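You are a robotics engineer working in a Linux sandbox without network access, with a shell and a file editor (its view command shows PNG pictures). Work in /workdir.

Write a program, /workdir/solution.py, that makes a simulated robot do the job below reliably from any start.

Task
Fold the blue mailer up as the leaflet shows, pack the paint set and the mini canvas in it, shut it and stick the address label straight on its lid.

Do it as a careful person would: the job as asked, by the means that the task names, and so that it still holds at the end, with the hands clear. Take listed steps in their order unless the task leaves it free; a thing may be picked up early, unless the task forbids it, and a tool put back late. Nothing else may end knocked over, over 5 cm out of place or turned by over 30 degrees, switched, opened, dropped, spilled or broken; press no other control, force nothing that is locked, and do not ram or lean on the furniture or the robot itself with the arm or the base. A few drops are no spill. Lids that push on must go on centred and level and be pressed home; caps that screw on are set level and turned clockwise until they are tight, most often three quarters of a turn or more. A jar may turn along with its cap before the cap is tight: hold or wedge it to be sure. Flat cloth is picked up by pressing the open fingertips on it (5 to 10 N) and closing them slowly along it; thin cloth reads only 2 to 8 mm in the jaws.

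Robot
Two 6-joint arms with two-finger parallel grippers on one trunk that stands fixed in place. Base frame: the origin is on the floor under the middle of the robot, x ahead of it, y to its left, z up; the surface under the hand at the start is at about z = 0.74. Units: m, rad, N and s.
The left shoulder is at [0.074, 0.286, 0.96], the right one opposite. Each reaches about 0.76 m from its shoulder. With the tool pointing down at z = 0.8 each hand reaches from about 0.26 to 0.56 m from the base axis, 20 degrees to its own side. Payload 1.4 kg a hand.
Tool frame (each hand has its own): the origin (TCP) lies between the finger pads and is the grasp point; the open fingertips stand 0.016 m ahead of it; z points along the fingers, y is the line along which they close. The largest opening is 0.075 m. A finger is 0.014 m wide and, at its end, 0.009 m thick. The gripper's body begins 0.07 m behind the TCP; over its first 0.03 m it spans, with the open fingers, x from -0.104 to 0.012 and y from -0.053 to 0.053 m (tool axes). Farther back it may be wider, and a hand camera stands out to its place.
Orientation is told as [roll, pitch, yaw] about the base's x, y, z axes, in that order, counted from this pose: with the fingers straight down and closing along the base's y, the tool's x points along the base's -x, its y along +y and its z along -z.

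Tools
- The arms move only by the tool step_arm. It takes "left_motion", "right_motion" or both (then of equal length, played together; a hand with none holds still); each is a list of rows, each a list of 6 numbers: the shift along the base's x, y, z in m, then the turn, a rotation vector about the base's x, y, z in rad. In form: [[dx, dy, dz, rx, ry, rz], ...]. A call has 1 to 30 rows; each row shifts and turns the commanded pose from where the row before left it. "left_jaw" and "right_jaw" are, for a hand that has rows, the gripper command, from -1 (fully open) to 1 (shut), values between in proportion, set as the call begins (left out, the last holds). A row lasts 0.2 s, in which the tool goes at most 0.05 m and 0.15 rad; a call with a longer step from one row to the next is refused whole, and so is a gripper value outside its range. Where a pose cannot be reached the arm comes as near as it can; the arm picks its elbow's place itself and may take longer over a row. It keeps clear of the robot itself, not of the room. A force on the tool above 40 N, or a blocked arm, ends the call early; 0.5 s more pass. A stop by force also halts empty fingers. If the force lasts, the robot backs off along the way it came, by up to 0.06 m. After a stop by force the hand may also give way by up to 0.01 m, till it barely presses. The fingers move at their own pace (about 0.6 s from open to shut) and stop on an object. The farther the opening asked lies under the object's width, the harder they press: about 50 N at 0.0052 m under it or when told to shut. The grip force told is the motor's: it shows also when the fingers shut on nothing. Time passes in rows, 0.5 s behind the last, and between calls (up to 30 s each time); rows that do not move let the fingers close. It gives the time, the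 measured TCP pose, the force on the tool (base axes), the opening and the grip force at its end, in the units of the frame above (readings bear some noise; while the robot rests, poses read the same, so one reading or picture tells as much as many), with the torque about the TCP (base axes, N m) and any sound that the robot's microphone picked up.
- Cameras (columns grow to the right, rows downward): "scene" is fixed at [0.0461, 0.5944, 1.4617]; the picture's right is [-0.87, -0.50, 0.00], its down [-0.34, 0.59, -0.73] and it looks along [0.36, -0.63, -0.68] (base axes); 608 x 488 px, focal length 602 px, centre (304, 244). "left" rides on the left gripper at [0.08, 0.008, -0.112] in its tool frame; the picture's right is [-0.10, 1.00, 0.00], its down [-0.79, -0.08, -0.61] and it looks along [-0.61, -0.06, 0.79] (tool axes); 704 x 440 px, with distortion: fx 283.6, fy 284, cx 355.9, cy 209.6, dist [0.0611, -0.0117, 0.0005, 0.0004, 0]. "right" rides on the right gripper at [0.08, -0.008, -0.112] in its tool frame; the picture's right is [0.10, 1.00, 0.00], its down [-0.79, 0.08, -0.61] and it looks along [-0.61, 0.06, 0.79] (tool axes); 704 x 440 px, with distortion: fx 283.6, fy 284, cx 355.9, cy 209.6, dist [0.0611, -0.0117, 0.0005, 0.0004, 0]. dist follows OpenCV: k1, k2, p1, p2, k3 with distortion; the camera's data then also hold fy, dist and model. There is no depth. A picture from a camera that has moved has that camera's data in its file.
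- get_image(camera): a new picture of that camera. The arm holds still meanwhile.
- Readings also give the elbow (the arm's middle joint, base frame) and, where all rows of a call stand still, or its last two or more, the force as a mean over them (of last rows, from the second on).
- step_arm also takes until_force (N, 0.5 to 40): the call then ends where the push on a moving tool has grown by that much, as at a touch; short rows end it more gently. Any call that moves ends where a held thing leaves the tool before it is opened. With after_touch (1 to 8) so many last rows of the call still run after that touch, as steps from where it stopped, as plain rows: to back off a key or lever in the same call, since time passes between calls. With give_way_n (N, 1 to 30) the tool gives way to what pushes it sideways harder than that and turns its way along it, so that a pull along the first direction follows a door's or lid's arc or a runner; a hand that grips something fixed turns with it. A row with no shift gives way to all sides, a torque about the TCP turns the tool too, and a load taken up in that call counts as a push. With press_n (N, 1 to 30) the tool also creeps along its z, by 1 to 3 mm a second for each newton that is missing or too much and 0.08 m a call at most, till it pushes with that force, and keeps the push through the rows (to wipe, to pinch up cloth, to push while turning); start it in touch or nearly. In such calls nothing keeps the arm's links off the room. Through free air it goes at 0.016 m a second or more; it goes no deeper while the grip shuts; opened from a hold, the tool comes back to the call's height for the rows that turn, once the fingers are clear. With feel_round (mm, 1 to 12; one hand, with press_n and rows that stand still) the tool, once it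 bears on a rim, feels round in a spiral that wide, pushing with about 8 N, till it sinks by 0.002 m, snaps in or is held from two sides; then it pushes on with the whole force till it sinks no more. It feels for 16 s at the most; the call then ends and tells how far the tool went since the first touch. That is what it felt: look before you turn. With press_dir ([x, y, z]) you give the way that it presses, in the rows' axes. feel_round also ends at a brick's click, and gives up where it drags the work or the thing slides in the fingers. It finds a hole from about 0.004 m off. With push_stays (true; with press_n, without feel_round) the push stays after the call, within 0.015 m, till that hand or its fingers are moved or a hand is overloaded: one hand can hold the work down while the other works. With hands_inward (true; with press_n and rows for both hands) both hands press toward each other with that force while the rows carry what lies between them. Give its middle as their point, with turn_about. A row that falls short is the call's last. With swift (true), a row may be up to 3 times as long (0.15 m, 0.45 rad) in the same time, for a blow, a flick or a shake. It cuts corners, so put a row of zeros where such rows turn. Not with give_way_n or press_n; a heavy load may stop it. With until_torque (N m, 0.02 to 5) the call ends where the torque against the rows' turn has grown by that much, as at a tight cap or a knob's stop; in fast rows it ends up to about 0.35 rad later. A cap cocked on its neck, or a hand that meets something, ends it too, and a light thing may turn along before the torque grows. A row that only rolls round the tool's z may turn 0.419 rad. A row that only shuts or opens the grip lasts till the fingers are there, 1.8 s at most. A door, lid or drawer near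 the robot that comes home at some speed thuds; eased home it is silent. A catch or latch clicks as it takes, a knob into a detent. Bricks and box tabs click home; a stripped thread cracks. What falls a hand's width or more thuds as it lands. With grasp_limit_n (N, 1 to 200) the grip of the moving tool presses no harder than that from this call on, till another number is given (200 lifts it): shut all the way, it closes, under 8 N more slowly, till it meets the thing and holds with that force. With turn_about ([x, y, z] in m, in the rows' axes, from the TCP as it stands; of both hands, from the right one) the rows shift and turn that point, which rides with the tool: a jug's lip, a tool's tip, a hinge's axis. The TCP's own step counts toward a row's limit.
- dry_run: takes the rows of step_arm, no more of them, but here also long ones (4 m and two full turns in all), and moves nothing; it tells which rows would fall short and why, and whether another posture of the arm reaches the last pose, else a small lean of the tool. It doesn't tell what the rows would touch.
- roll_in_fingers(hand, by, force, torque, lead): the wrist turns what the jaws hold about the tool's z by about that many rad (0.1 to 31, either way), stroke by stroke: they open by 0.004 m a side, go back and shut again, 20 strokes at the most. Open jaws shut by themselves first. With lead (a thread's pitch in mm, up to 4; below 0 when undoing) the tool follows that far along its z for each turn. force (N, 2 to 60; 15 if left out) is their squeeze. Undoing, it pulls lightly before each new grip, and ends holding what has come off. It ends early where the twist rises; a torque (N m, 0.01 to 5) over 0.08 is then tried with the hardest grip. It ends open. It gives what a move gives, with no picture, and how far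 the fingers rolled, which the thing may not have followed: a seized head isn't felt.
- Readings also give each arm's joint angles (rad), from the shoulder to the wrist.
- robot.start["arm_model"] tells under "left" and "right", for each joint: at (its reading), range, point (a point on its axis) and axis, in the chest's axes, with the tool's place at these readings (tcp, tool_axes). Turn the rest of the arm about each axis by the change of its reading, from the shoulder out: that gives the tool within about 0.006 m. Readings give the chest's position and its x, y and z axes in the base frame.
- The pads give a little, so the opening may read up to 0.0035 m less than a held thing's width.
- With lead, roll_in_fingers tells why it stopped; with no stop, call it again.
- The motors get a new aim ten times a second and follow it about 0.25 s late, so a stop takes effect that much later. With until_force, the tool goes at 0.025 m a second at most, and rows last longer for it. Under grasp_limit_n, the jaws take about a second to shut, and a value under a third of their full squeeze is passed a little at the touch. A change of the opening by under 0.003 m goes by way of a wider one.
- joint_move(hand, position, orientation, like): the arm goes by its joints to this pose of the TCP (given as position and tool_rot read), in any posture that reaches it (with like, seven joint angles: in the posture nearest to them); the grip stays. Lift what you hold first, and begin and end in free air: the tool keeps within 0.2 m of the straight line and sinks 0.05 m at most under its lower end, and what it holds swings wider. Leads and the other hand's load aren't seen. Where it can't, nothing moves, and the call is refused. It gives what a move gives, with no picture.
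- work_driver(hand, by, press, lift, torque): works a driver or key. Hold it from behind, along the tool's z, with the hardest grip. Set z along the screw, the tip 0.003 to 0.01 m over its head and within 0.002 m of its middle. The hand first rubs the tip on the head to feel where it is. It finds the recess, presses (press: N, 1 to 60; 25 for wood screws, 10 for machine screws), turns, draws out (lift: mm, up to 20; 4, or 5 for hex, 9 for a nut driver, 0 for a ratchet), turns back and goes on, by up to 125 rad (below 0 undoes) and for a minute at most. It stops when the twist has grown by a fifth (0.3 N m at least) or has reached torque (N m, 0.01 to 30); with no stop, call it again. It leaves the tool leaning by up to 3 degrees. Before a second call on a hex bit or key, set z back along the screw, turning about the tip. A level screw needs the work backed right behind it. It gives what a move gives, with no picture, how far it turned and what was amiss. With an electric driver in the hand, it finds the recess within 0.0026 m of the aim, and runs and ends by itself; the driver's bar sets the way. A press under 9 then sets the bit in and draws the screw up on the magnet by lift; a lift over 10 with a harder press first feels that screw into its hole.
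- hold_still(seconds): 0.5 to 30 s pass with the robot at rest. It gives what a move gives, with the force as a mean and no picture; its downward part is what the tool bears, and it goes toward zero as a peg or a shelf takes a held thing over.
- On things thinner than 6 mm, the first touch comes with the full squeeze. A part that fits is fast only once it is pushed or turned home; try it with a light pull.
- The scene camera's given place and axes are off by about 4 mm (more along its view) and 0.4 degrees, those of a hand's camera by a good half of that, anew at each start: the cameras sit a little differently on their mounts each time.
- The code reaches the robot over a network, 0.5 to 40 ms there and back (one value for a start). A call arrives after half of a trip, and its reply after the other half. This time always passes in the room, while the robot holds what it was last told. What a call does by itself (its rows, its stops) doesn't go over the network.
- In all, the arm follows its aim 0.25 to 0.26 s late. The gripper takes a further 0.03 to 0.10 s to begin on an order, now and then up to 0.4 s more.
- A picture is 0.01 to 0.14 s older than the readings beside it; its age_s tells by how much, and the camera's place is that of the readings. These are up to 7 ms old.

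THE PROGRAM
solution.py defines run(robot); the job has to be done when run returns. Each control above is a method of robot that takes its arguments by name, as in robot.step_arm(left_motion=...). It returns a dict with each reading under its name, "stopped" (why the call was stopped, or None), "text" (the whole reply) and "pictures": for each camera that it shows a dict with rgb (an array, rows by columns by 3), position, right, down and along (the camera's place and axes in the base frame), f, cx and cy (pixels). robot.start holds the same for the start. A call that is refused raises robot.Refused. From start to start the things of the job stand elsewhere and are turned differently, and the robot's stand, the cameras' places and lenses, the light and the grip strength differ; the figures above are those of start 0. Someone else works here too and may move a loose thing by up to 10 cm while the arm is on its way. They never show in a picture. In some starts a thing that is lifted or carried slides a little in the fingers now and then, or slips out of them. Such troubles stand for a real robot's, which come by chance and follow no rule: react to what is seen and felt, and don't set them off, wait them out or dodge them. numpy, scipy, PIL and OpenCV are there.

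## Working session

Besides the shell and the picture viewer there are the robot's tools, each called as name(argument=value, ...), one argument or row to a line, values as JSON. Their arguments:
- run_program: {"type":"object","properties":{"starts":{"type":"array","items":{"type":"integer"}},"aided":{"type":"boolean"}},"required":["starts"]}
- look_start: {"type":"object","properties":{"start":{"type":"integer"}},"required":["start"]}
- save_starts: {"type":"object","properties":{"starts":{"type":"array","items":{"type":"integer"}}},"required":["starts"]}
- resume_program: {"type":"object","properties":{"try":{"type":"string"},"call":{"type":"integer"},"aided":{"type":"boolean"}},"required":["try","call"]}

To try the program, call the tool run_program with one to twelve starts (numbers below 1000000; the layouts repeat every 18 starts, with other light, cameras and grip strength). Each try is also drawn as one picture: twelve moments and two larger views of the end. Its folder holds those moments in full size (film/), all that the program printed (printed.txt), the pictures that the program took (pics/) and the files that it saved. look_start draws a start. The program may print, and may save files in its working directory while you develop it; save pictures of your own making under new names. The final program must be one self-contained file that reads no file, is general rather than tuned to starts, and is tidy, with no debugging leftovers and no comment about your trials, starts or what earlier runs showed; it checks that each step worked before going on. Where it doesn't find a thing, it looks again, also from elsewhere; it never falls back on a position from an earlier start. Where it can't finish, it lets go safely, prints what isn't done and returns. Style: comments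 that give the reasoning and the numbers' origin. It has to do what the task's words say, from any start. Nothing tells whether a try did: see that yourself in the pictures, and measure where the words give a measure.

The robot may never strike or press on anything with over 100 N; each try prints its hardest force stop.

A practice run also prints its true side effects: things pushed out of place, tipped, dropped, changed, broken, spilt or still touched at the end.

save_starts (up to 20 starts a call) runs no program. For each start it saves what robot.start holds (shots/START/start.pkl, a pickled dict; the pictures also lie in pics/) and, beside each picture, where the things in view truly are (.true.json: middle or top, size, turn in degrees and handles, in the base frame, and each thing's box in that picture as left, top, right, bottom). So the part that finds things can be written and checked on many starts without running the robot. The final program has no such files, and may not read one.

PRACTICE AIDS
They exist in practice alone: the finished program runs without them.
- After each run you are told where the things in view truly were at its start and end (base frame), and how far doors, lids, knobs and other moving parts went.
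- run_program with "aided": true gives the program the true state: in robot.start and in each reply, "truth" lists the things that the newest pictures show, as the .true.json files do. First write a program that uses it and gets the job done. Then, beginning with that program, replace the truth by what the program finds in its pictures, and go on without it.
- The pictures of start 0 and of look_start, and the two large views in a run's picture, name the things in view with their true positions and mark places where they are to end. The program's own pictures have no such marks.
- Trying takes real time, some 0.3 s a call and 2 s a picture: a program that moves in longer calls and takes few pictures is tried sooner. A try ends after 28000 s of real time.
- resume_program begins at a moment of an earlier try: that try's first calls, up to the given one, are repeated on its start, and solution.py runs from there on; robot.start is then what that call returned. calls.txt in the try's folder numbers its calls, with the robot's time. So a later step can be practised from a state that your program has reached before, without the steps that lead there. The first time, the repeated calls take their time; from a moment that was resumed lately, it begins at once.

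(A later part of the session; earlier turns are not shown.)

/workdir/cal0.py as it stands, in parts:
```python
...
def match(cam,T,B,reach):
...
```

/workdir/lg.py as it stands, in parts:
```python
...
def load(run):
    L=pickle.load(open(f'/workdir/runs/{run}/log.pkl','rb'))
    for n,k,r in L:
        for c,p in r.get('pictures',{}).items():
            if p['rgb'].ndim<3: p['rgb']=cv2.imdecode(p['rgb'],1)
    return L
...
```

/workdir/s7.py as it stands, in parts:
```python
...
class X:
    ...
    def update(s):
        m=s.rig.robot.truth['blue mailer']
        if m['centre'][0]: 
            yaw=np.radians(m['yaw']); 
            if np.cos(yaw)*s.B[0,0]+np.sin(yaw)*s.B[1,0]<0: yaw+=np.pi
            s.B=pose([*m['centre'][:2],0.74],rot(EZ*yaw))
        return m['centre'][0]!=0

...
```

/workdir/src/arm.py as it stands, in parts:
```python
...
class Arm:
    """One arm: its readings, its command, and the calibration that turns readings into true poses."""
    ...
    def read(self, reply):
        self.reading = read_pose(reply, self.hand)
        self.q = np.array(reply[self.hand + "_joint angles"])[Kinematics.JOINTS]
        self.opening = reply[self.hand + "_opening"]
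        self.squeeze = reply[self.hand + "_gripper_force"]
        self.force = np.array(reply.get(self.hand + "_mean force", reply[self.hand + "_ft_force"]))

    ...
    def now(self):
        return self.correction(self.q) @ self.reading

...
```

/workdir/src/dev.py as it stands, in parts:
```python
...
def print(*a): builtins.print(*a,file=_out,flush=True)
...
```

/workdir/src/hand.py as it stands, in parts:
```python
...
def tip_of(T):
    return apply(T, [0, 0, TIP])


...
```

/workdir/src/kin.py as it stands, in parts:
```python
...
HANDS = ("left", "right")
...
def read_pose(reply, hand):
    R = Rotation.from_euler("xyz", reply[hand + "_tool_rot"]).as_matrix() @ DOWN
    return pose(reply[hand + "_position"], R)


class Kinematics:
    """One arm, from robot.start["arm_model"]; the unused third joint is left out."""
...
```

```bash
cd /workdir && cat src/blank.py tr.py pv.py lg.py st.py sv.py t7.py util.py draw.py build.py; ls runs | tail -30; nproc; free -g
```

```text
CARD = 0.003
# The right half of the blank's outline (mm): x along the floor, y towards the lid.
HALF_OUTLINE = np.array([
    (0, -98), (7, -101), (10, -108.2), (85, -108.2), (88, -105.6), (105.6, -104.4), (131, -89.8), (131, -55),
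    (128, -52), (131, -50.3), (149.4, -50.3), (149.4, -46), (154, -46), (212, -43), (212, -9), (215, -7),
    (215, 7), (212, 9), (212, 43), (154, 46), (149.4, 46), (149.4, 50.3), (131, 50.3), (128, 52), (131, 55),
    (131, 89.8), (105.6, 104.4), (88, 105.6), (85, 108.2), (79, 109.5), (90, 113.2), (103, 121.2), (116, 134.3),
    (128, 150), (128, 177.4), (79.8, 195.4), (79.4, 202.5), (73.6, 203), (73.7, 235), (71, 243), (66.3, 249.3),
    (59.6, 253.5), (52, 255.3), (0, 255.3)]) / 1000
OUTLINE = np.vstack([HALF_OUTLINE, (HALF_OUTLINE * [-1, 1])[-2:0:-1]])


def box_corners(u0, u1, v0, v1):
    return [(u0, v0), (u1, v0), (u1, v1), (u0, v1)]


def edge_points(polygon, step=0.004, shortest=0.012):
    """Points along a counter-clockwise polygon, clear of its corners, and their outward normals."""
    points, normals = [], []
    for a, b in zip(polygon, np.roll(polygon, -1, 0)):
        length = np.linalg.norm(b - a)
        if length >= shortest:
            t = (b - a) / length
            for s in np.linspace(0.003, length - 0.003, int((length - 0.006) / step) + 1):
                points.append([*(a + t * s), 0])
                normals.append([t[1], -t[0], 0])
    return np.array(points), np.array(normals)


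RIM, RIM_NORMALS = edge_points(OUTLINE)


def match_rim(camera, T, blank, reach):
    """Where the flat blank's rim shows against the table, up to reach pixels from where it is expected.

    Gives the rim's points (blank frame), the pixels found and the direction in which each was sought.
    """
    normals = RIM_NORMALS @ blank[:3, :3].T
    # Where the cut face is turned to the camera, its lower edge borders on the table.
    facing = ((T[:3, 3] - apply(blank, RIM)) * normals).sum(1) > 0
    local = RIM + np.where(facing, 0, CARD)[:, None] * EZ
    points = apply(blank, local)
    p = camera.project(points, T)
    t = camera.project(points + 0.001 * np.cross(EZ, normals), T) - p
    n = np.c_[t[:, 1], -t[:, 0]]
    n /= np.linalg.norm(n, axis=1)[:, None] + 1e-9
    n *= np.sign(((camera.project(points + 0.001 * normals, T) - p) * n).sum(1))[:, None]
    s = np.arange(-reach - 4, reach + 4.01, 0.5)
    pixels = p[:, None] + s[None, :, None] * n[:, None]
    blue, chroma = sample(camera.blue, pixels), sample(camera.chroma, pixels)
    good = (blue[:, :-16] > 0.22) & (blue[:, 16:] < -0.03) & camera.inside(pixels[:, 8:-8], 4)
    drop = (chroma[:, 6:-10] - chroma[:, 10:-6]) * good
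    best = np.argmax(drop * (1 - 0.3 * np.abs(s[8:-8]) / reach), 1)
    ok = good[np.arange(len(best)), best]
    window = best[:, None] + np.arange(2, 15)
    weight = np.maximum(-np.diff(np.take_along_axis(chroma, window, 1)), 0) ** 2
    offset = (weight * (s[window][:, :-1] + 0.25)).sum(1) / (weight.sum(1) + 1e-6)
    return local[ok], (p + offset[:, None] * n)[ok], n[ok]


def card_evidence(camera):
    """+1 where the picture shows blue card, -1 where it shows the table, else 0."""
    return camera.shows("card") - camera.shows("wood")


def table_map(camera, image, cell, corner, shape, z=TABLE):
    """An image as seen from straight above; rows run along x, columns along y."""
    points = np.dstack([*(np.indices(shape) * cell + np.reshape(corner, (2, 1, 1))), np.full(shape, z)])
    pixels = camera.project(points)
    seen = camera.inside(pixels) & ((points - camera.T[:3, 3]) @ camera.T[:3, 2] > 0.05)
    return (sample(image, pixels).T * seen.T).T


def mosaic(cameras, images, cell, corner, shape, z):
    """The mean of some images as seen from above; near and steep views count most."""
    points = np.dstack([*(np.indices(shape) * cell + np.reshape(corner, (2, 1, 1))), np.full(shape, z)])
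    total, weights = 0, 1e-9
    for camera, image in zip(cameras, images):
        sharpness = (camera.T[2, 3] - z) * camera.f[0] ** 2 / np.linalg.norm(points - camera.T[:3, 3], axis=-1) ** 3
        total = total + np.abs(sharpness) * table_map(camera, image, cell, corner, shape, z)
        weights = weights + np.abs(sharpness) * table_map(camera, np.float32(1 - camera.hidden), cell, corner, shape, z)
    return total / weights


def match_outlines(layers, cell, corner, band, turn):
    """The place on the table where some outlines best fit their maps of evidence, and how well (0 to 1)."""
    half = math.ceil(max(np.linalg.norm(outline, axis=1).max() for outline, _ in layers) / cell) + band
    best = (0.0, None)
    for yaw in np.radians(np.arange(0, 360, turn)):
        score = 0
        for outline, evidence in layers:
            inside = np.zeros((2 * half + 1,) * 2, np.uint8)
            corners = (outline @ rot(yaw * EZ)[:2, :2].T / cell + half)[:, ::-1]
            cv2.fillPoly(inside, [np.round(corners * 16).astype(np.int32)], 1, shift=4)
            # Evidence inside the outline counts for it, evidence in a band round it against it.
            around = cv2.dilate(inside, np.ones((2 * band + 1,) * 2)) - inside
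            template = (inside / inside.sum() - around / around.sum()) / 2 / len(layers)
            score = score + cv2.filter2D(np.float32(evidence), -1, template, borderType=cv2.BORDER_CONSTANT)
        at = np.unravel_index(score.argmax(), score.shape)
        if score[at] > best[0]:
            best = (score[at], on_table(*(corner + np.array(at) * cell), yaw))
    return best[1], best[0]


def find_blank(cameras):
    """The flat blank's pose to within a centimetre or two, and how well it fits."""
    cell, corner = 0.006, np.array([-0.1, -0.6])
    evidence = sum(table_map(c, card_evidence(c), cell, corner, (160, 200)) for c in cameras)
    return match_outlines([(OUTLINE, np.clip(evidence, -1, 1))], cell, corner, 4, 3)


GRID = np.array([(x, y, 0) for x in np.arange(-0.24, 0.24, 0.01) for y in np.arange(-0.14, 0.29, 0.01)])
GRID_SIGN = np.array([cv2.pointPolygonTest(OUTLINE.astype(np.float32), (x, y), False) for x, y, _ in GRID])


def locate_camera(camera, blank, doubt):
    """The camera's pose against the flat blank, with its covariance; None if too little of the rim shows.

    The pose that the camera comes with may be off by doubt (rad).
    """
    evidence = cv2.GaussianBlur(card_evidence(camera), (0, 0), 2)
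    points = apply(blank, GRID)

    def overlap(T):
        pixels = camera.project(points, T)
        return (sample(evidence, pixels) * camera.inside(pixels)) @ GRID_SIGN

    T = camera.T
    for span in (doubt, doubt / 3):
        turns = itertools.product(np.linspace(-span, span, 7), np.linspace(-span, span, 7), (-span / 2, 0, span / 2))
        T = max((T @ pose(axes=rot(turn)) for turn in turns), key=overlap)
    for reach in (14, 9, 5, 3, 2):
        local, pixels, normals = match_rim(camera, T, blank, reach)
        if len(local) < 60:
            return None
        # The seventh unknown is how far blur makes the card seem to spread (pixels).
        x, errors, information = least_squares(
            lambda x: np.r_[((camera.project(apply(blank, local), nudged(T, x[:6])) - pixels) * normals).sum(1) + x[6],
                            8 * (x[6] + 0.55)], np.zeros(7), 1e-6, reach / 5, 2)
        T = nudged(T, x[:6])
    if np.median(np.abs(errors)) > 0.6:
        return None
    # The rim's errors go together along each edge, so a pixel each; the rest is the joints' play.
    return inv(blank) @ T, np.linalg.inv(information)[:6, :6] + np.diag([0.0003] * 3 + [0.001] * 3) ** 2
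exec(open('lg.py').read())
L=load(sys.argv[1]); a,b=int(sys.argv[2]),int(sys.argv[3])
for n,k,r in L[1:]:
    if a<=r['n']<=b:
        if n=='step_arm':
            h='left' if 'left_motion' in k else 'right'
            print(r['n'],h[0],len(k[h+'_motion']),{a:(round(b,2) if isinstance(b,float) else b) for a,b in k.items() if 'motion' not in a},np.array(r[h+'_position'])*1000,np.round(r[h+'_ft_force']),round(r[h+'_opening']*1000,1),(r['stopped'] or '')[:60])
        else: print(r['n'],n,k)
exec(open('lg.py').read())
# pv.py run idx... : pictures counted from the end (negative) 
L=load(sys.argv[1]); P=[(r['n'],c,p['rgb']) for n,k,r in L[1:] for c,p in r.get('pictures',{}).items()]
ims=[P[int(i)][2] for i in sys.argv[2:]]; print([P[int(i)][:2] for i in sys.argv[2:]]); grid(ims,2)
import pickle,sys,glob
exec(''.join(open(f'/workdir/src/{m.strip()}.py').read() for m in open('/workdir/src/ORDER')))
np.set_printoptions(precision=2,suppress=True,linewidth=200)
def load(run):
    L=pickle.load(open(f'/workdir/runs/{run}/log.pkl','rb'))
    for n,k,r in L:
        for c,p in r.get('pictures',{}).items():
            if p['rgb'].ndim<3: p['rgb']=cv2.imdecode(p['rgb'],1)
    return L
def grid(ims,cols,name='/workdir/pics/z.png'):
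    h=max(i.shape[0] for i in ims); w=max(i.shape[1] for i in ims)
    ims=[np.pad(i,((0,h-i.shape[0]),(0,w-i.shape[1]),(0,0))) for i in ims]
    while len(ims)%cols: ims.append(ims[0]*0)
    cv2.imwrite(name,np.vstack([np.hstack(ims[i:i+cols]) for i in range(0,len(ims),cols)])[...,::-1])
exec(open('lg.py').read()); exec(open('x.py').read())
start=pickle.load(open('shots/10/start.pkl','rb'))
class FakeRig: pass
rig=FakeRig(); L,R=rig.left,rig.right=Arm(start,'left'),Arm(start,'right'); rig.arms={'left':L,'right':R}
exec(open('st.py').read())
def survey(run):
    Lg=load(run); blank,Ts,fix,truth=pickle.load(open(f'runs/{run}/survey.pkl','rb'))
    views=[Camera(p) for n,k,r in Lg[1:] for c,p in r.get('pictures',{}).items()][:len(Ts)]
    for c,(T,h) in zip(views,Ts): c.T=T; c.hand=h
    return blank,views,truth
exec(open('sv.py').read()); import os
def bench_for(run):
    f=f'/tmp/room_{run}.pkl'
    if not os.path.exists(f):
        blank,views,truth=survey(run)
        for c in views:
            if c.hand:
                for part in hand_parts(0.075)[:3]: c.hide(placed(c.T@inv(rig.arms[c.hand].lens()),part))
        things=loose_things()
        for t in things: t.find(views)
        room=Room.mapped(views,blank,[t.box() for t in things]); pickle.dump((blank,room.heights,room.table,[t.T for t in things]),open(f,'wb'))
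    blank,h,tb,Ts=pickle.load(open(f,'rb')); b=Bench(rig); b.mailer=Mailer(blank); b.room=Room(h,tb)
    for t,T in zip(b.things,Ts): t.T=T
    b.room.set_things([t.box() for t in b.things])
    def slide(arm,way,st): print(' slide',arm.hand[0],way.name,len(st),end=''); b.mailer=b.mailer.moved(st[-1])
    b.slide=slide; b.look=lambda a=None:None; b.park=lambda *a:None
    return b
def fake(f): return lambda s,b,*a: setattr(b,'mailer',f(s,b.mailer)) or print(' <'+s.name.split(' ',2)[-1]+'>',end='')
Crease.run=fake(lambda s,m: m.folded({s.flap:90 if s.goal else s.enough+7} if s.end==s.flap else {s.flap:37,s.end:37}))
BackWall.run=fake(lambda s,m: m.folded({"back": 87, "lid": -63, "tuck": 15})); Ear.run=fake(lambda s,m: m.folded({s.ear:76}))
OuterWall.run=fake(lambda s,m: with_side(m,s.side,30,95)); RollOver.run=fake(lambda s,m: with_side(m,s.side,90,270).folded({('front ear',s.side):90,('back ear',s.side):90}))
def debug(*a): pass
if __name__=='__main__':
  for run in sys.argv[1:]:
    b=bench_for(run); t=time.time(); print('\n',run,end='')
    try:
        b.do(creases()); b.do([BackWall()])
        b.do([Ear(w,s) for w in ('front','back') for s in (1,-1)])
        for side in (1,-1):
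            for s in (OuterWall(side),RollOver(side)): b.do([s])
    except Trouble as e: print(' !!',e)
    print(' time',round(time.time()-t),flush=True)
def sub(f,a,b,n=1):
    s=open(f).read(); assert a in s,(f,a); open(f,'w').write(s.replace(a,b) if n==0 else s.replace(a,b,n))
def cut(f,a,b,new=''):
    s=open(f).read(); i=s.index(a); j=s.index(b,i) if b else len(s); open(f,'w').write(s[:i]+new+s[j:])
def draw(m,hands=(),eye=(0.0,-0.5,0.5),at=(0,0.03,0.03),f=1100,size=(440,500)):
    eye=apply(m.T,eye); at=apply(m.T,at); z=unit(at-eye); x=unit(cross(z,EZ+1e-3*m.T[:3,1])); y=cross(z,x); R=np.c_[x,y,z]
    img=np.full((*size,3),255,np.uint8); items=[]
    pr=lambda P: (((P-eye)@R)[...,:2]/((P-eye)@R)[...,2:]*f+[size[1]/2,size[0]/2])
    for n in PANELS:
        P=apply(m.frame(n),np.pad(PANELS[n][3],((0,0),(0,1)),constant_values=0.0015)); cv2.polylines(img,[(pr(P)*16).astype(np.int32)],True,(0,0,200),1,cv2.LINE_AA,4)
    for B,c in hands:
        for b in B:
            if b[3]<0.01: cv2.circle(img,tuple((pr(b[:3])*16).astype(int).tolist()),int(16*b[3]*f/((b[:3]-eye)@z)),c,1,cv2.LINE_AA,4)
    return img
import sys,pickle,base64
# build.py exp.py [run mark]
mods=[l.strip() for l in open('src/ORDER')]
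s=''.join(open(f'src/{m}.py').read() for m in mods)
s+='\nN0=0\nSTATE=None\n'+open('src/dev.py').read()
if len(sys.argv)>2:
    m=pickle.load(open(f'runs/{sys.argv[2]}/marks.pkl','rb'))[sys.argv[3]]
    s+=f"\nSTATE=pickle.loads(base64.b64decode({base64.b64encode(pickle.dumps(m))!r}))\nN0={m['n']}\n"
    print('resume',sys.argv[2],m['n'])
s+=open(sys.argv[1]).read()
compile(s,'solution.py','exec')
open('solution.py','w').write(s)
065_start10
066_start10
067_start0
067_start1
067_start2
067_start3
067_start4
067_start5
068_start10
069_start10
070_start10
071_start10
072_start10
073_start11
073_start12
073_start14
073_start2
073_start4
073_start5
074_start0
074_start1
074_start10
074_start14
074_start15
074_start4
074_start8
075_start10
075_start15
075_start2
075_start8
2
               total        used        free      shared  buff/cache   available
Mem:               3           0           3           0           0           3
Swap:              0           0           0
```

```bash
cd /workdir && python3 tr.py 075_start8 72 106; echo; python3 tr.py 075_start2 82 92; grep -n "" runs/075_start15/out.txt | sed 's/np.float64//g' | cut -c1-170 | sed -n 1,75p
```

```text
72 r 1 {} [ 255.4 -421.1  984.1] [-0. -0. -2.] 75.0 
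73 l 10 {'left_jaw': -1.0} [259.4 102.2 835.3] [1. 1. 1.] 74.9 
74 l 3 {'left_jaw': -1.0} [258.3 100.7 766.8] [-0.  1.  4.] 74.9 
75 l 2 {} [256.6 101.5 754.8] [-0. -4. 14.] 74.8 
76 l 2 {'left_jaw': -0.37, 'grasp_limit_n': 11} [258.5 102.1 754.3] [ 0. -3. 14.] 68.8 
77 l 2 {'left_jaw': -0.47, 'grasp_limit_n': 11} [257.1 101.3 754.1] [ 1. -2. 16.] 68.3 
78 l 10 {} [282.8 108.4 779.8] [ 3. -3. 23.] 61.1 
79 l 3 {'left_jaw': -1.0} [276.4 105.5 789.2] [ 5. -2.  8.] 74.9 
80 l 7 {} [250.4 100.6 767.2] [ 3. -2. -3.] 74.7 
81 get_image {'camera': 'left'}
82 l 1 {'left_jaw': -0.88} [254.4 102.7 767.8] [-0.  0. -0.] 70.6 
83 l 2 {} [251.1 102.2 757.9] [ 2. -3. 16.] 70.6 
84 l 2 {'left_jaw': -0.24, 'grasp_limit_n': 11} [253.7 102.6 757.6] [ 1. -0. 17.] 60.3 
85 l 2 {'left_jaw': -0.29, 'grasp_limit_n': 11} [253.  102.8 757.4] [ 2. -1. 18.] 60.3 
86 l 10 {} [280.5 108.8 777.7] [ 3. -4. 20.] 51.1 
87 l 3 {'left_jaw': -1.0} [269.5 106.6 790. ] [ 5. -2.  5.] 74.5 
88 l 7 {} [246.8 100.8 767.4] [ 3. -2. -3.] 75.2 
89 get_image {'camera': 'left'}
90 l 1 {'left_jaw': -0.74} [256.4 102.  768.1] [-0. -2.  0.] 66.6 
91 l 2 {} [255.1 102.5 758.2] [-0.  1. 15.] 65.2 
92 l 2 {'left_jaw': -0.1, 'grasp_limit_n': 16} [261.2 103.6 758.7] [-2.  0.  4.] 50.9 stopped in row 2 (left hand): the force on the tool passed i
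93 joint_move {'hand': 'left', 'position': [0.2612, 0.1036, 0.7587], 'orientation': [-0.024000000000000132, -0.026000000000000023, -1.3330000000000002], 'like': [0.829, 0.515, 0.0, 2.147, 0.468, 1.536, -0.504]}
94 joint_move {'hand': 'right', 'position': [0.2562, -0.4208, 0.985], 'orientation': [-0.058, -0.009000000000000119, 0.0010000000000000009], 'like': [-0.436, -0.044, 0.0, 1.848, 1.304, 1.62, -0.438]}
95 l 1 {} [261.1 103.6 759.2] [-2.  2.  2.] 51.7 
96 l 4 {} [260.6 106.4 838.3] [ 0. -1. -3.] 51.7 
97 get_image {'camera': 'left'}
98 r 1 {} [ 255.7 -421.3  985. ] [ 3. -0.  2.] 75.0 
99 l 1 {'left_jaw': -1.0} [258.6 106.  836.1] [ 0. -1.  1.] 74.8 
100 l 3 {'left_jaw': -0.74} [260.4 103.5 769.2] [-1.  1.  3.] 65.8 
101 l 2 {} [257.2 103.2 758. ] [ 2. -3. 18.] 65.7 
102 l 2 {'left_jaw': -0.1, 'grasp_limit_n': 16} [261.7 104.7 757.6] [-2. -1. 19.] 52.3 
103 l 2 {'left_jaw': -0.07, 'grasp_limit_n': 16} [265.1 105.1 757.1] [ 1. -0. 17.] 41.1 
104 l 2 {'left_jaw': 0.27, 'grasp_limit_n': 25} [268.  105.2 758.1] [-0.  0.  3.] 37.3 stopped in row 2 (left hand): the force on the tool passed i
105 joint_move {'hand': 'left', 'position': [0.268, 0.1052, 0.7581], 'orientation': [-0.0050000000000000044, -0.02400000000000002, -1.3389999999999995], 'like': [0.819, 0.522, 0.0, 2.138, 0.463, 1.553, -0.518]}
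106 joint_move {'hand': 'right', 'position': [0.2557, -0.4211, 0.9849], 'orientation': [-0.05800000000000001, -0.008999999999999897, -3.469446951953614e-18], 'like': [-0.438, -0.044, 0.0, 1.85, 1.304, 1.62, -0.44]}

82 r 2 {'right_jaw': -0.28, 'grasp_limit_n': 11} [ 269.3 -115.   755.8] [ 1.  4. 19.] 61.0 
83 r 2 {'right_jaw': -0.31, 'grasp_limit_n': 11} [ 268.4 -115.5  755.4] [ 3.  4. 19.] 60.1 
84 r 10 {} [ 294.3 -128.4  771.2] [ 3.  3. 20.] 52.6 
85 r 3 {'right_jaw': -1.0} [ 284.1 -124.1  783.1] [7. 2. 5.] 74.5 
86 r 7 {} [ 262.6 -111.8  764.7] [ 2.  2. -1.] 74.6 
87 get_image {'camera': 'right'}
88 r 1 {'right_jaw': -0.79} [ 271.9 -114.7  765.4] [ 2.  2. -2.] 68.9 
89 r 2 {} [ 268.9 -115.9  755.5] [ 1.  4. 21.] 67.0 
90 r 2 {'right_jaw': -0.15, 'grasp_limit_n': 16} [ 273.1 -116.6  757.1] [-1.  4.  6.] 58.9 stopped in row 2 (right hand): the force on the tool passed 
91 joint_move {'hand': 'left', 'position': [0.2565, 0.4207, 0.9814], 'orientation': [0.014000000000000002, 0.014000000000000234, 0.016000000000000004], 'like': [-0.457, -0.005, 0.0, 1.827, 1.326, 1.588, -0.442]}
92 joint_move {'hand': 'right', 'position': [0.273, -0.1166, 0.757], 'orientation': [0.013999999999999901, -0.05400000000000005, 1.161], 'like': [0.752, 0.503, 0.0, 2.173, 0.422, 1.538, -0.407]}
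1:calibration 34 35 [1.63 1.62 1.59 1.16 1.32 1.5 ]
2:== mark a 71
3:  t 73 cpu 12
4:-- crease the top flap left {'cost': 0.0, 'along': 22, 'flip': 1} None
5:   look riw=23 [0.394, 0.047] 68.0   
6:   look riw=36 [0.395, 0.05] 69.0   
7:   look riw=38 rwt=42 [0.394, 0.049] 69.0   
8:   look  [0.394, 0.049] 69.0   
9:-- crease the front flap left {'cost': 0.0, 'along': -30, 'flip': -1} None
10:   look fw=10 [0.396, 0.048] 69.0   
11:   look fw=26 [0.389, 0.052] 70.0   
12:   look fw=36 [0.391, 0.051] 70.0   
13:!! stopped in row 4 (left hand): the force on the tool passed its limit at 40 N (the readings are from after the stop); the commanded pose is now the measured one
14:   look fw=67 [0.356, 0.062] 69.0   
15:-- crease the front flap left {'cost': 0.0, 'along': 30, 'flip': 1} None
16:!! stopped in row 2 (left hand): the force on the tool passed its limit at 40 N (the readings are from after the stop); the commanded pose is now the measured one
17:   look  [0.346, 0.066] 71.0   
18:station [ 0.28 -0.13] -26 [   23.   -1000.      20.37    23.  ] 85.903
19:   look riw=36 [0.242, -0.086] 11.0   
20:station [ 0.28 -0.13] -26 [   23.   -1000.      18.86    22.69] 42.858
21:   look rwt=40 [0.287, -0.131] -26.0   
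22:-- crease the tuck flap right {'cost': 0.0, 'along': -25, 'flip': -1} None
23:   look tf=14 [0.288, -0.128] -26.0   
24:!! stopped in row 10 (right hand): the force on the tool passed its limit at 51 N (the readings are from after the stop); the commanded pose is now the measured one
25:   look tf=27 [0.292, -0.124] -26.0   
26:-- crease the tuck flap right {'cost': 0.0, 'along': -25, 'flip': -1} None
27:   look tf=38 [0.295, -0.12] -27.0   
28:   look tf=67 [0.295, -0.122] -26.0   
29:   look  [0.295, -0.122] -26.0   
30:station [0.47 0.03] 79 [-1000.     24.3    24.3] 72.245
31:   look  [0.446, 0.002] 64.0   
32:-- crease the wing flap left {'cost': 0.0, 'along': 163.7, 'flip': 1} None
33:   look rlw=24 [0.447, 0.006] 64.0   
34:   look rlw=42 [0.448, 0.01] 64.0   
35:   look rlw=66 [0.446, 0.009] 64.0   
36:   held [ 39.8 165.5   7.7] [-1. -4. 15.] 17.2 0 rlw=161 [0.447, 0.012] 64.0   
37:   look rlw=96 [0.446, 0.011] 64.0   
38:station [0.47 0.01] 79 [-1000.      25.06] 27.828
39:   look  [0.472, 0.011] 79.0   
40:-- crease the wing flap left {'cost': 0.0, 'along': 163.7, 'flip': -1} None
41:   look llw=25 [0.47, 0.007] 79.0   
42:   look llw=41 [0.469, 0.002] 79.0   
43:   look llw=66 [0.47, 0.005] 79.0   
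44:   held [-37.9 166.1   8.1] [-1.  1. 13.] 17.2 0 llw=161 [0.47, 0.003] 79.0   
45:   look llw=96 [0.47, 0.004] 79.0   
46:station [0.32 0.1 ] 124 [21.43] 39.392
47:   look  [0.322, 0.093] 124.0   
48:-- crease the top flap left {'cost': 0.0, 'along': -22, 'flip': 1} None
49:   look  [0.295, 0.118] 127.0   
50:   look  [0.288, 0.144] 124.0   
51:   look  [0.281, 0.169] 122.0   
52:   look fw=69 [0.281, 0.171] 122.0   
53:   look  [0.282, 0.174] 122.0   
54:   look fw=72 [0.281, 0.175] 122.0   
55:   look  [0.283, 0.176] 123.0   
56:!! a flap doesn't stay up
57:   look  [0.283, 0.176] 123.0   
58:station [0.31 0.13] 131 [22.] 65.231
59:   look fw=67 riw=38 rwt=42 [0.312, 0.13] 131.0   
60:-- crease the top flap left {'cost': 0.0, 'along': -22, 'flip': 1} None
61:   look  [0.304, 0.141] 131.0   
62:   look  [0.296, 0.162] 130.0   
63:   look fw=69 [0.286, 0.177] 129.0   
64:   look fw=71 [0.288, 0.178] 129.0   
65:   look fw=73 [0.291, 0.178] 129.0   
66:   look fw=76 [0.278, 0.196] 128.0   
67:   look fw=77 [0.281, 0.195] 128.0   
68:!! a flap doesn't stay up
69:   look  [0.281, 0.194] 128.0   
70:station [0.29 0.07] 121 [22.] 83.154
71:   look fw=67 [0.305, 0.079] 121.0   
72:-- crease the top flap left {'cost': 0.0, 'along': 22, 'flip': 1} None
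73:   look  [0.302, 0.093] 120.0   
74:   look  [0.29, 0.121] 120.0   
75:   look  [0.285, 0.134] 121.0   
```

```bash
cd /workdir && python3 tr.py 075_start15 398 425 | cut -c1-130; grep -n "!!" runs/075_start10/out.txt | head -3; grep -n -B4 "can't reach" runs/075_start10/out.txt | head -8; grep -v look runs/075_start8/out.txt | tail -12 | cut -c1-200
```

```text
398 get_image {'camera': 'left'}
399 l 1 {'left_jaw': -1.0} [405.1  40.  785. ] [-3.  4.  2.] 75.0 
400 l 3 {} [391.3  39.9 762.5] [ 1. -1.  2.] 74.9 
401 l 2 {'left_jaw': -0.51, 'grasp_limit_n': 11} [394.5  37.  760.6] [-3.  3.  4.] 57.0 
402 l 2 {'left_jaw': -0.2, 'grasp_limit_n': 11} [394.9  37.  759.9] [ 3. -2.  4.] 45.5 
403 l 2 {'left_jaw': 0.11, 'grasp_limit_n': 11} [389.9  42.3 760.7] [-0. -1.  0.] 34.4 
404 l 2 {'left_jaw': 0.39, 'grasp_limit_n': 25} [382.   60.  766.5] [-3.  2. -1.] 22.8 
405 l 2 {'left_jaw': 0.69, 'grasp_limit_n': 25} [379.9  65.3 767.1] [ 4. -4. -1.] 11.6 
406 l 2 {'left_jaw': 1.0, 'grasp_limit_n': 25} [378.7  67.  766.8] [ 3. -3. -1.] 0.0 
407 l 8 {} [360.2  91.7 748.5] [-5.  2.  6.] 0.0 
408 l 6 {} [387.   68.4 777.5] [-3.  2.  0.] 0.0 
409 l 3 {'left_jaw': -1.0} [391.   65.1 784.3] [ 3. -2. -2.] 74.8 
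410 get_image {'camera': 'left'}
411 l 2 {} [400.7  66.7 802. ] [ 4. -3. -1.] 74.8 
412 l 4 {} [394.8  67.  880.9] [-0.  1. -2.] 74.8 
413 get_image {'camera': 'left'}
414 l 12 {'left_jaw': 0.2} [340.8 250.5 865.5] [ 1. -1.  1.] 30.6 
415 l 3 {} [326.8 242.5 814.4] [-1.  0.  2.] 30.6 
416 l 3 {'left_jaw': 1.0, 'grasp_limit_n': 30} [326.1 242.3 813.3] [-1. -0.  1.] 1.9 
417 l 3 {} [345.6 201.3 813.5] [-1.  1.  1.] 1.9 
418 l 3 {'left_jaw': 0.2} [347.5 200.1 812.7] [-2.  0.  2.] 29.9 
419 l 2 {} [357.7 209.9 864.6] [ 0. -0. -2.] 29.9 
420 get_image {'camera': 'left'}
421 l 12 {'left_jaw': -1.0} [457.2  19.8 854. ] [ 6. -4.  0.] 75.1 
422 l 3 {'left_jaw': -1.0} [457.5  16.4 787.3] [-2.  3.  1.] 75.1 
423 l 3 {} [444.2  15.3 763.4] [ 5. -4.  6.] 75.0 
424 l 2 {'left_jaw': -0.51, 'grasp_limit_n': 11} [447.6  12.5 761.4] [ 5. -4.  7.] 57.3 
425 l 2 {'left_jaw': -0.21, 'grasp_limit_n': 11} [449.4  11.6 760.4] [ 7. -6.  5.] 45.5 
18:!! the left hand can't reach [0.47 0.05 0.83]
21:!! the left hand can't reach [0.47 0.05 0.83]
24:!! the left hand can't reach [0.47 0.05 0.83]
14-   look riw=40 [0.348, -0.157] -39.0   
15-   look riw=44 rwt=18 [0.339, -0.148] -40.0   
16-   look  [0.339, -0.148] -40.0   
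17--- crease the tuck flap left {'cost': 0.0, 'along': -25, 'flip': 1} None
18:!! the left hand can't reach [0.47 0.05 0.83]
19-   look  [0.339, -0.148] -40.0   
20--- crease the tuck flap left {'cost': 0.0, 'along': -25, 'flip': 1} None
21:!! the left hand can't reach [0.47 0.05 0.83]
    try: main(rec)
         ~~~~^^^^^
  File "solution.py", line 2042, in main
    b.do(creases()); keep(b,'b')
    ~~~~^^^^^^^^^^^
  File "solution.py", line 1399, in do
    step, (arm, way, holder, hold) = self.arrange(steps)
                                     ~~~~~~~~~~~~^^^^^^^
  File "solution.py", line 1379, in arrange
    raise Trouble("there is no room to " + steps[0].name)
<run_path>.Trouble: there is no room to crease the front flap
```

```bash
cd /workdir && cat > t8.py <<'E'
exec(open('lg.py').read())
import sys
for run,rng in (('075_start15',(72,90)),('075_start15',(420,430)),('075_start8',(73,84))):
    L=load(run); M=pickle.load(open(f'runs/{run}/marks.pkl','rb'))['a']
    arms={}
    for h in HANDS:
        a=Arm.__new__(Arm); a.__dict__.update(M['arms'][h]); a.kin=Kinematics.__new__(Kinematics); a.kin.__dict__.update(M['kin'][h]); arms[h]=a
    cmd={h:read_pose(L[0][2],h)[:3,3].copy() for h in HANDS}
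    for n,k,r in L[1:]:
        if n=='joint_move': cmd[k['hand']]=np.array(k['position'])
        if n=='step_arm':
            for h in HANDS:
                if h+'_motion' in k:
                    cmd[h]=cmd[h]+np.sum(k[h+'_motion'],0)[:3]
                    if rng[0]<=r['n']<=rng[1]:
                        a=arms[h]; a.read(r); T=a.now()
                        print(r['n'],h[0],'cmd-read',(cmd[h]-a.reading[:3,3])*1000,'true-read',(T-a.reading)[:3,3]*1000,'tip',tip_of(T)*1000,np.round(a.force),round(a.opening*1000),round(a.squeeze),a.q)
    print()
E
python3 t8.py
```

```text
72 r cmd-read [-0.57  1.67 -2.89] true-read [-6.53  1.24 -3.31] tip [ 250.54 -421.68  969.39] [ 0. -0.  2.] 75 0 [-0.47 -0.02  1.82  1.33  1.56 -0.5 ]
73 l cmd-read [ 0.49 -1.03 -1.96] true-read [-5.15  0.19 -3.11] tip [431.18 218.16 819.99] [-7.  1.  1.] 75 0 [ 0.24  0.77  1.35  1.09  1.6  -0.15]
74 l cmd-read [-0.6  -2.44 -1.14] true-read [-4.97  1.04 -2.65] tip [433.35 222.19 749.87] [-4.  0.  2.] 75 0 [ 0.21  0.89  1.43  0.89  1.54 -0.18]
75 l cmd-read [ -0.8   -2.37 -11.71] true-read [-5.06  1.04 -2.72] tip [432.29 222.1  739.39] [-2. -0. 20.] 75 0 [ 0.22  0.91  1.44  0.86  1.56 -0.17]
76 l cmd-read [ -1.1   -2.89 -13.36] true-read [-5.07  1.06 -2.79] tip [432.33 222.63 739.32] [ 5. -0. 22.] 67 7 [ 0.22  0.92  1.43  0.87  1.56 -0.18]
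77 l cmd-read [ -0.88  -3.59 -12.9 ] true-read [-5.05  1.02 -2.73] tip [431.9  222.59 738.99] [ 4.  2. 21.] 65 9 [ 0.22  0.91  1.44  0.86  1.56 -0.18]
78 l cmd-read [-13.51 -22.65 -33.48] true-read [-9.97  0.85 -8.76] tip [425.96 208.03 763.  ] [ 4.  1. 20.] 57 8 [0.55 0.98 1.4  0.96 2.32 0.2 ]
79 l cmd-read [-3.67 -6.71 -9.75] true-read [-9.99  0.95 -8.81] tip [429.65 214.2  773.  ] [ 2. -1.  2.] 75 0 [0.53 0.97 1.38 0.98 2.34 0.19]
80 l cmd-read [-0.62 -0.78 -1.15] true-read [-5.24  0.79 -2.82] tip [434.54 223.56 752.18] [-6.  2.  2.] 75 0 [ 0.23  0.88  1.44  0.87  1.61 -0.15]
82 l cmd-read [-0.79 -1.19 -0.91] true-read [-5.31  0.74 -2.88] tip [433.48 220.44 751.92] [ 0. -0.  1.] 75 0 [ 0.24  0.88  1.44  0.87  1.61 -0.15]
83 l cmd-read [  1.15   4.21 -10.27] true-read [-5.34  0.81 -2.87] tip [432.84 221.56 741.23] [ 3.  0. 20.] 75 0 [ 0.24  0.9   1.46  0.84  1.61 -0.15]
84 l cmd-read [  2.31   6.99 -11.17] true-read [-5.25  0.77 -2.89] tip [431.19 218.04 740.21] [ 4. -1. 22.] 67 8 [ 0.24  0.9   1.45  0.85  1.6  -0.15]
85 l cmd-read [  2.81   7.83 -11.33] true-read [-5.25  0.81 -2.88] tip [431.59 219.48 740.42] [ 3. -0. 21.] 67 7 [ 0.24  0.9   1.45  0.85  1.6  -0.15]
86 l cmd-read [ -8.75 -16.42 -27.96] true-read [-9.63  0.51 -8.48] tip [422.49 203.77 757.95] [ 4. -3. 22.] 53 0 [0.54 0.98 1.4  0.95 2.27 0.2 ]
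87 l cmd-read [-1.72 -4.24 -8.12] true-read [-9.75  0.75 -8.47] tip [428.79 213.19 771.34] [-4. -0.  7.] 74 0 [0.53 0.96 1.4  0.96 2.31 0.18]
88 l cmd-read [-0.85 -0.22 -1.16] true-read [-5.2   0.85 -2.82] tip [435.77 225.   752.19] [-4.  2.  1.] 75 0 [ 0.23  0.88  1.44  0.88  1.61 -0.16]
90 l cmd-read [-0.15 -0.4  -0.74] true-read [-5.3   0.71 -2.94] tip [429.46 219.95 751.66] [-6.  2.  2.] 68 0 [ 0.24  0.87  1.46  0.87  1.6  -0.14]

421 l cmd-read [-11.39  -2.71 -18.6 ] true-read [-7.97 -2.31 -3.28] tip [450.1   17.72 837.25] [ 6. -4.  0.] 75 0 [ 0.73  0.92  1.01  1.23  1.65 -1.7 ]
422 l cmd-read [ -9.39  -3.1  -20.69] true-read [-7.63 -1.63 -4.28] tip [450.1   15.69 769.56] [-2.  3.  1.] 75 0 [ 0.74  1.09  0.96  1.18  1.66 -1.7 ]
423 l cmd-read [-11.44  -3.7  -25.23] true-read [-7.55 -1.58 -4.43] tip [436.21  14.4  745.49] [ 5. -4.  6.] 75 0 [ 0.74  1.11  1.01  1.13  1.61 -1.69]
424 l cmd-read [-17.09  -1.1  -25.85] true-read [-7.5  -1.5  -4.17] tip [439.8   11.48 743.74] [ 5. -4.  7.] 57 0 [ 0.74  1.11  1.01  1.11  1.61 -1.69]
425 l cmd-read [-22.57   4.04 -24.15] true-read [-7.58 -1.37 -3.7 ] tip [441.8   10.43 743.21] [ 7. -6.  5.] 46 1 [ 0.74  1.08  1.07  1.05  1.61 -1.7 ]
426 l cmd-read [-22.27   5.02 -23.62] true-read [-7.66 -1.4  -3.64] tip [437.61  13.75 743.46] [ 5. -4.  2.] 34 1 [ 0.74  1.06  1.11  1.03  1.6  -1.7 ]
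427 l cmd-read [ -9.26  -1.61 -18.31] true-read [-8.03 -1.36 -3.17] tip [423.4   29.73 748.03] [ 5. -6. -2.] 25 1 [ 0.73  0.95  1.31  0.93  1.61 -1.7 ]
428 l cmd-read [ -8.52  -1.99 -17.1 ] true-read [-8.11 -1.37 -3.21] tip [418.23  35.07 746.89] [ 2. -3. -3.] 14 0 [ 0.73  0.93  1.35  0.91  1.61 -1.7 ]
429 l cmd-read [ -8.06  -1.56 -17.69] true-read [-8.16 -1.38 -3.16] tip [415.9   36.72 747.54] [ 1. -2. -2.] 0 29 [ 0.73  0.92  1.38  0.9   1.61 -1.7 ]
430 l cmd-read [-19.97   9.55 -30.69] true-read [-11.86   1.78   5.36] tip [399.93  52.98 744.34] [ 0. -1.  6.] 0 29 [ 0.69  0.62  2.33 -0.41  1.51 -1.67]

73 l cmd-read [-0.67  0.85 -1.13] true-read [ 1.89 -0.07 -2.71] tip [261.35 102.07 819.09] [1. 1. 1.] 75 0 [ 0.83  0.32  2.05  0.76  1.53 -0.49]
74 l cmd-read [-0.94  1.44 -2.1 ] true-read [ 2.61  0.75 -2.56] tip [261.69 101.44 750.76] [-0.  1.  4.] 75 0 [ 0.86  0.47  2.17  0.45  1.57 -0.47]
75 l cmd-read [-6.51  0.51 -4.68] true-read [ 2.76  0.95 -2.57] tip [260.19 102.53 738.75] [-0. -4. 14.] 75 0 [ 0.87  0.51  2.19  0.41  1.58 -0.46]
76 l cmd-read [-9.45 -0.08 -4.75] true-read [ 2.73  0.95 -2.45] tip [262.27 103.16 738.39] [ 0. -3. 14.] 69 12 [ 0.87  0.5   2.19  0.4   1.59 -0.46]
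77 l cmd-read [-9.97  0.42 -4.58] true-read [ 2.78  1.01 -2.45] tip [260.96 102.37 738.19] [ 1. -2. 16.] 68 11 [ 0.87  0.5   2.2   0.39  1.59 -0.46]
78 l cmd-read [ 17.84  -2.59 -25.55] true-read [ 1.01 -0.35 -7.12] tip [275.28 106.81 762.29] [ 3. -3. 23.] 61 4 [ 0.56  0.95  1.48  1.28  1.1  -0.91]
79 l cmd-read [ 3.09 -0.02 -6.71] true-read [ 0.8 -0.3 -7.4] tip [268.37 103.85 771.68] [ 5. -2.  8.] 75 0 [ 0.56  0.95  1.47  1.32  1.08 -0.91]
80 l cmd-read [1.8  0.78 0.25] true-read [ 2.75  0.9  -3.07] tip [253.05 101.48 750.63] [ 3. -2. -3.] 75 0 [ 0.85  0.48  2.15  0.5   1.52 -0.48]
82 l cmd-read [ 1.05 -0.03 -0.37] true-read [ 2.66  0.77 -2.96] tip [257.03 103.46 751.34] [-0.  0. -0.] 71 0 [ 0.84  0.48  2.15  0.5   1.53 -0.48]
83 l cmd-read [-9.39 -1.16 -4.87] true-read [ 2.8   0.99 -3.08] tip [253.83 103.05 741.32] [ 2. -3. 16.] 71 0 [ 0.84  0.5   2.17  0.46  1.52 -0.48]
84 l cmd-read [-12.35  -1.5   -5.49] true-read [ 2.8   0.92 -2.96] tip [256.55 103.46 741.14] [ 1. -0. 17.] 60 8 [ 0.84  0.51  2.17  0.46  1.53 -0.49]
```

```bash
cd /workdir && cat > t8.py <<'E'
exec(open('lg.py').read())
for run in ('075_start15','075_start2','075_start8','075_start10'):
    L=load(run); print(run)
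    cmd={h:read_pose(L[0][2],h)[:3,3].copy() for h in HANDS}; bad={h:0 for h in HANDS}
    seen=set()
    for n,k,r in L[1:]:
        if n=='joint_move': cmd[k['hand']]=np.array(k['position'])
        if n=='step_arm':
            for l in r['text'].splitlines():
                key=re.sub(r'[-\d.,\[\] ]+','#',l)[:60]
                if key not in seen and ':' not in l[:24]: seen.add(key); print('   TEXT',r['n'],l[:260])
            for h in HANDS:
                if h+'_motion' in k:
                    cmd[h]=cmd[h]+np.sum(k[h+'_motion'],0)[:3]
                    d=(cmd[h]-r[h+'_position'])*1000
                    if r[h+'_position'][2]>0.83:
                        b=np.linalg.norm(d)>6
                        if b!=bad[h]: print(r['n'],h,d,(r['stopped'] or '')[:80])
                        bad[h]=b
E
python3 t8.py
```

```text
075_start15
   TEXT 1 left joints allow a turn about the tool's z of: [1.571, -2.793]
   TEXT 2 right joints allow a turn about the tool's z of: [2.793, -1.571]
   TEXT 135 stopped in row 4 (left hand): the force on the tool passed its limit at 40 N (the readings are from after the stop); the commanded pose is now the measured one
   TEXT 183 stopped in row 10 (right hand): the force on the tool passed its limit at 51 N (the readings are from after the stop); the commanded pose is now the measured one
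412 left [ -8.61  -1.23 -16.51] 
075_start2
   TEXT 1 left joints allow a turn about the tool's z of: [1.571, -2.793]
   TEXT 2 right joints allow a turn about the tool's z of: [2.793, -1.571]
   TEXT 90 stopped in row 2 (right hand): the force on the tool passed its limit at 40 N (the readings are from after the stop); the commanded pose is now the measured one
364 left [  5.92 -10.48   0.59] 
374 left [-0.85 -0.29  0.67] 
485 left [-4.08 -5.58 -3.22] 
486 left [-2.19 -2.14 -0.63] 
   TEXT 521 stopped in row 17 (left hand): the force on the tool passed its limit at 42 N (the readings are from after the stop); the commanded pose is now the measured one
075_start8
   TEXT 1 left joints allow a turn about the tool's z of: [1.571, -2.793]
   TEXT 2 right joints allow a turn about the tool's z of: [2.793, -1.571]
   TEXT 92 stopped in row 2 (left hand): the force on the tool passed its limit at 40 N (the readings are from after the stop); the commanded pose is now the measured one
075_start10
   TEXT 1 left joints allow a turn about the tool's z of: [1.571, -2.793]
   TEXT 2 right joints allow a turn about the tool's z of: [2.793, -1.571]
```

```bash
cd /workdir && cat > t8.py <<'E'
exec(open('lg.py').read())
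L=load('075_start15')
cmd={h:read_pose(L[0][2],h)[:3,3].copy() for h in HANDS}
for n,k,r in L[1:]:
    if n=='joint_move': cmd[k['hand']]=np.array(k['position'])
    if n=='step_arm':
        for h in HANDS:
            if h+'_motion' in k:
                cmd[h]=cmd[h]+np.sum(k[h+'_motion'],0)[:3]
                if 320<r['n']<413 and (r[h+'_position'][2]>0.765):
                    print(r['n'],(cmd[h]-r[h+'_position'])*1000,np.array(r[h+'_joint angles']),end=' | ')
                    print([l for l in r['text'].splitlines() if not re.match(r'(left|right)_|t:|chest|(left|right) joints allow',l)])
E
python3 t8.py | cut -c1-250
```

```text
321 [ 0.81  0.73 -0.54] [0.98 0.54 0.   1.98 0.65 1.64 0.35] | ['stops so far: 3, the hardest at 51 N']
322 [ 0.61  0.82 -0.14] [0.98 0.54 0.   1.98 0.65 1.64 0.35] | ['stops so far: 3, the hardest at 51 N']
323 [-1.41  1.63  1.74] [0.99 0.43 0.   1.89 0.85 1.64 0.35] | ['stops so far: 3, the hardest at 51 N']
325 [-0.4   0.67 -3.47] [-0.47 -0.03  0.    1.82  1.33  1.56 -0.51] | ['stops so far: 3, the hardest at 51 N']
326 [ 1.5  -4.55 -0.09] [ 0.81  1.09  0.    0.75  1.36  1.6  -1.74] | ['stops so far: 3, the hardest at 51 N']
327 [ 2.75 -0.11 -0.18] [ 0.82  1.3   0.    0.62  1.34  1.6  -1.74] | ['stops so far: 3, the hardest at 51 N']
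333 [ -9.28  -1.25 -20.01] [ 0.81  1.04  0.    1.13  1.02  1.6  -1.74] | ['stops so far: 3, the hardest at 51 N']
336 [ -8.32  -0.42 -22.15] [ 0.81  0.99  0.    1.18  0.99  1.64 -1.74] | ['stops so far: 3, the hardest at 51 N']
337 [ -7.92  -1.06 -17.62] [ 0.81  1.    0.    1.14  1.03  1.65 -1.74] | ['stops so far: 3, the hardest at 51 N']
339 [ -8.56  -0.5  -20.03] [ 0.81  1.05  0.    1.04  1.13  1.66 -1.7 ] | ['stops so far: 3, the hardest at 51 N']
344 [-10.13  -0.16 -18.37] [ 0.8   0.93  0.    1.34  0.91  1.6  -1.71] | ['stops so far: 3, the hardest at 51 N']
345 [ -9.04  -1.92 -18.56] [ 0.8   0.9   0.    1.4   0.89  1.6  -1.7 ] | ['stops so far: 3, the hardest at 51 N']
346 [ -9.34  -0.72 -18.53] [ 0.8   0.89  0.    1.42  0.88  1.6  -1.7 ] | ['stops so far: 3, the hardest at 51 N']
348 [ -8.01  -0.25 -21.48] [ 0.8   0.86  0.    1.43  0.87  1.64 -1.7 ] | ['stops so far: 3, the hardest at 51 N']
349 [ -8.07  -0.53 -19.09] [ 0.8   0.86  0.    1.4   0.9   1.65 -1.7 ] | ['stops so far: 3, the hardest at 51 N']
351 [ -8.2    0.33 -21.13] [ 0.81  0.93  0.    1.27  1.01  1.66 -1.75] | ['stops so far: 3, the hardest at 51 N']
357 [ -8.82  -0.96 -17.6 ] [ 0.79  0.82  0.    1.57  0.81  1.6  -1.76] | ['stops so far: 3, the hardest at 51 N']
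358 [ -8.6   -0.86 -17.57] [ 0.79  0.81  0.    1.59  0.8   1.6  -1.76] | ['stops so far: 3, the hardest at 51 N']
360 [ -9.39   1.57 -21.07] [ 0.79  0.78  0.    1.58  0.8   1.64 -1.77] | ['stops so far: 3, the hardest at 51 N']
361 [ -9.93   0.31 -18.1 ] [ 0.79  0.78  0.    1.56  0.83  1.65 -1.77] | ['stops so far: 3, the hardest at 51 N']
363 [ -8.03  -0.07 -19.79] [ 0.79  0.84  0.    1.45  0.93  1.66 -1.8 ] | ['stops so far: 3, the hardest at 51 N']
368 [ -9.34  -1.31 -18.88] [ 0.77  0.74  0.    1.69  0.75  1.6  -1.82] | ['stops so far: 3, the hardest at 51 N']
369 [ -9.07  -1.53 -18.67] [ 0.77  0.73  0.    1.72  0.73  1.6  -1.82] | ['stops so far: 3, the hardest at 51 N']
370 [ -9.54  -0.67 -18.74] [ 0.76  0.72  0.    1.73  0.74  1.6  -1.82] | ['stops so far: 3, the hardest at 51 N']
372 [ -7.86  -1.28 -20.63] [ 0.76  0.69  0.    1.75  0.72  1.64 -1.83] | ['stops so far: 3, the hardest at 51 N']
373 [ -8.76  -0.35 -17.15] [ 0.77  0.7   0.    1.71  0.75  1.65 -1.83] | ['stops so far: 3, the hardest at 51 N']
375 [ -8.75  -2.08 -19.62] [ 0.78  0.83  0.    1.47  0.92  1.66 -1.81] | ['stops so far: 3, the hardest at 51 N']
380 [ -9.3   -0.14 -19.69] [ 0.77  0.75  0.    1.68  0.75  1.6  -1.82] | ['stops so far: 3, the hardest at 51 N']
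381 [ -9.51  -0.92 -19.67] [ 0.76  0.73  0.    1.72  0.74  1.6  -1.83] | ['stops so far: 3, the hardest at 51 N']
382 [ -9.87  -0.02 -19.83] [ 0.76  0.72  0.    1.74  0.73  1.6  -1.83] | ['stops so far: 3, the hardest at 51 N']
384 [-10.59  -1.2  -19.16] [ 0.76  0.7   0.    1.75  0.71  1.64 -1.84] | ['stops so far: 3, the hardest at 51 N']
385 [ -9.28   0.33 -17.59] [ 0.76  0.69  0.    1.72  0.74  1.65 -1.83] | ['stops so far: 3, the hardest at 51 N']
387 [ -8.3   -0.71 -18.98] [ 0.78  0.82  0.    1.47  0.91  1.66 -1.82] | ['stops so far: 3, the hardest at 51 N']
392 [ -7.73   0.01 -17.81] [ 0.76  0.74  0.    1.7   0.73  1.6  -1.82] | ['stops so far: 3, the hardest at 51 N']
393 [ -8.87   0.16 -17.99] [ 0.76  0.73  0.    1.73  0.73  1.6  -1.83] | ['stops so far: 3, the hardest at 51 N']
394 [ -8.35  -0.31 -18.04] [ 0.76  0.72  0.    1.75  0.72  1.6  -1.83] | ['stops so far: 3, the hardest at 51 N']
396 [ -8.05  -1.24 -19.91] [ 0.75  0.69  0.    1.76  0.71  1.64 -1.84] | ['stops so far: 3, the hardest at 51 N']
397 [ -8.44  -0.79 -17.25] [ 0.75  0.69  0.    1.73  0.74  1.65 -1.84] | ['stops so far: 3, the hardest at 51 N']
399 [ -7.49  -1.32 -19.19] [ 0.78  0.81  0.    1.49  0.91  1.66 -1.82] | ['stops so far: 3, the hardest at 51 N']
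404 [ -8.02  -2.63 -18.43] [ 0.76  0.73  0.    1.72  0.73  1.6  -1.83] | ['stops so far: 3, the hardest at 51 N']
405 [ -9.4   -2.37 -18.92] [ 0.75  0.71  0.    1.75  0.72  1.6  -1.83] | ['stops so far: 3, the hardest at 51 N']
406 [ -9.73  -1.63 -18.6 ] [ 0.75  0.71  0.    1.76  0.72  1.6  -1.84] | ['stops so far: 3, the hardest at 51 N']
408 [ -9.44  -1.54 -20.91] [ 0.75  0.68  0.    1.76  0.71  1.63 -1.84] | ['stops so far: 3, the hardest at 51 N']
409 [ -9.74  -0.3  -17.56] [ 0.75  0.68  0.    1.74  0.73  1.64 -1.84] | ['stops so far: 3, the hardest at 51 N']
411 [ -9.7   -1.61 -17.69] [ 0.75  0.64  0.    1.74  0.74  1.7  -1.84] | ['stops so far: 3, the hardest at 51 N']
412 [ -8.61  -1.23 -16.51] [ 0.76  0.5   0.    1.63  0.99  1.7  -1.83] | ['stops so far: 3, the hardest at 51 N']
```

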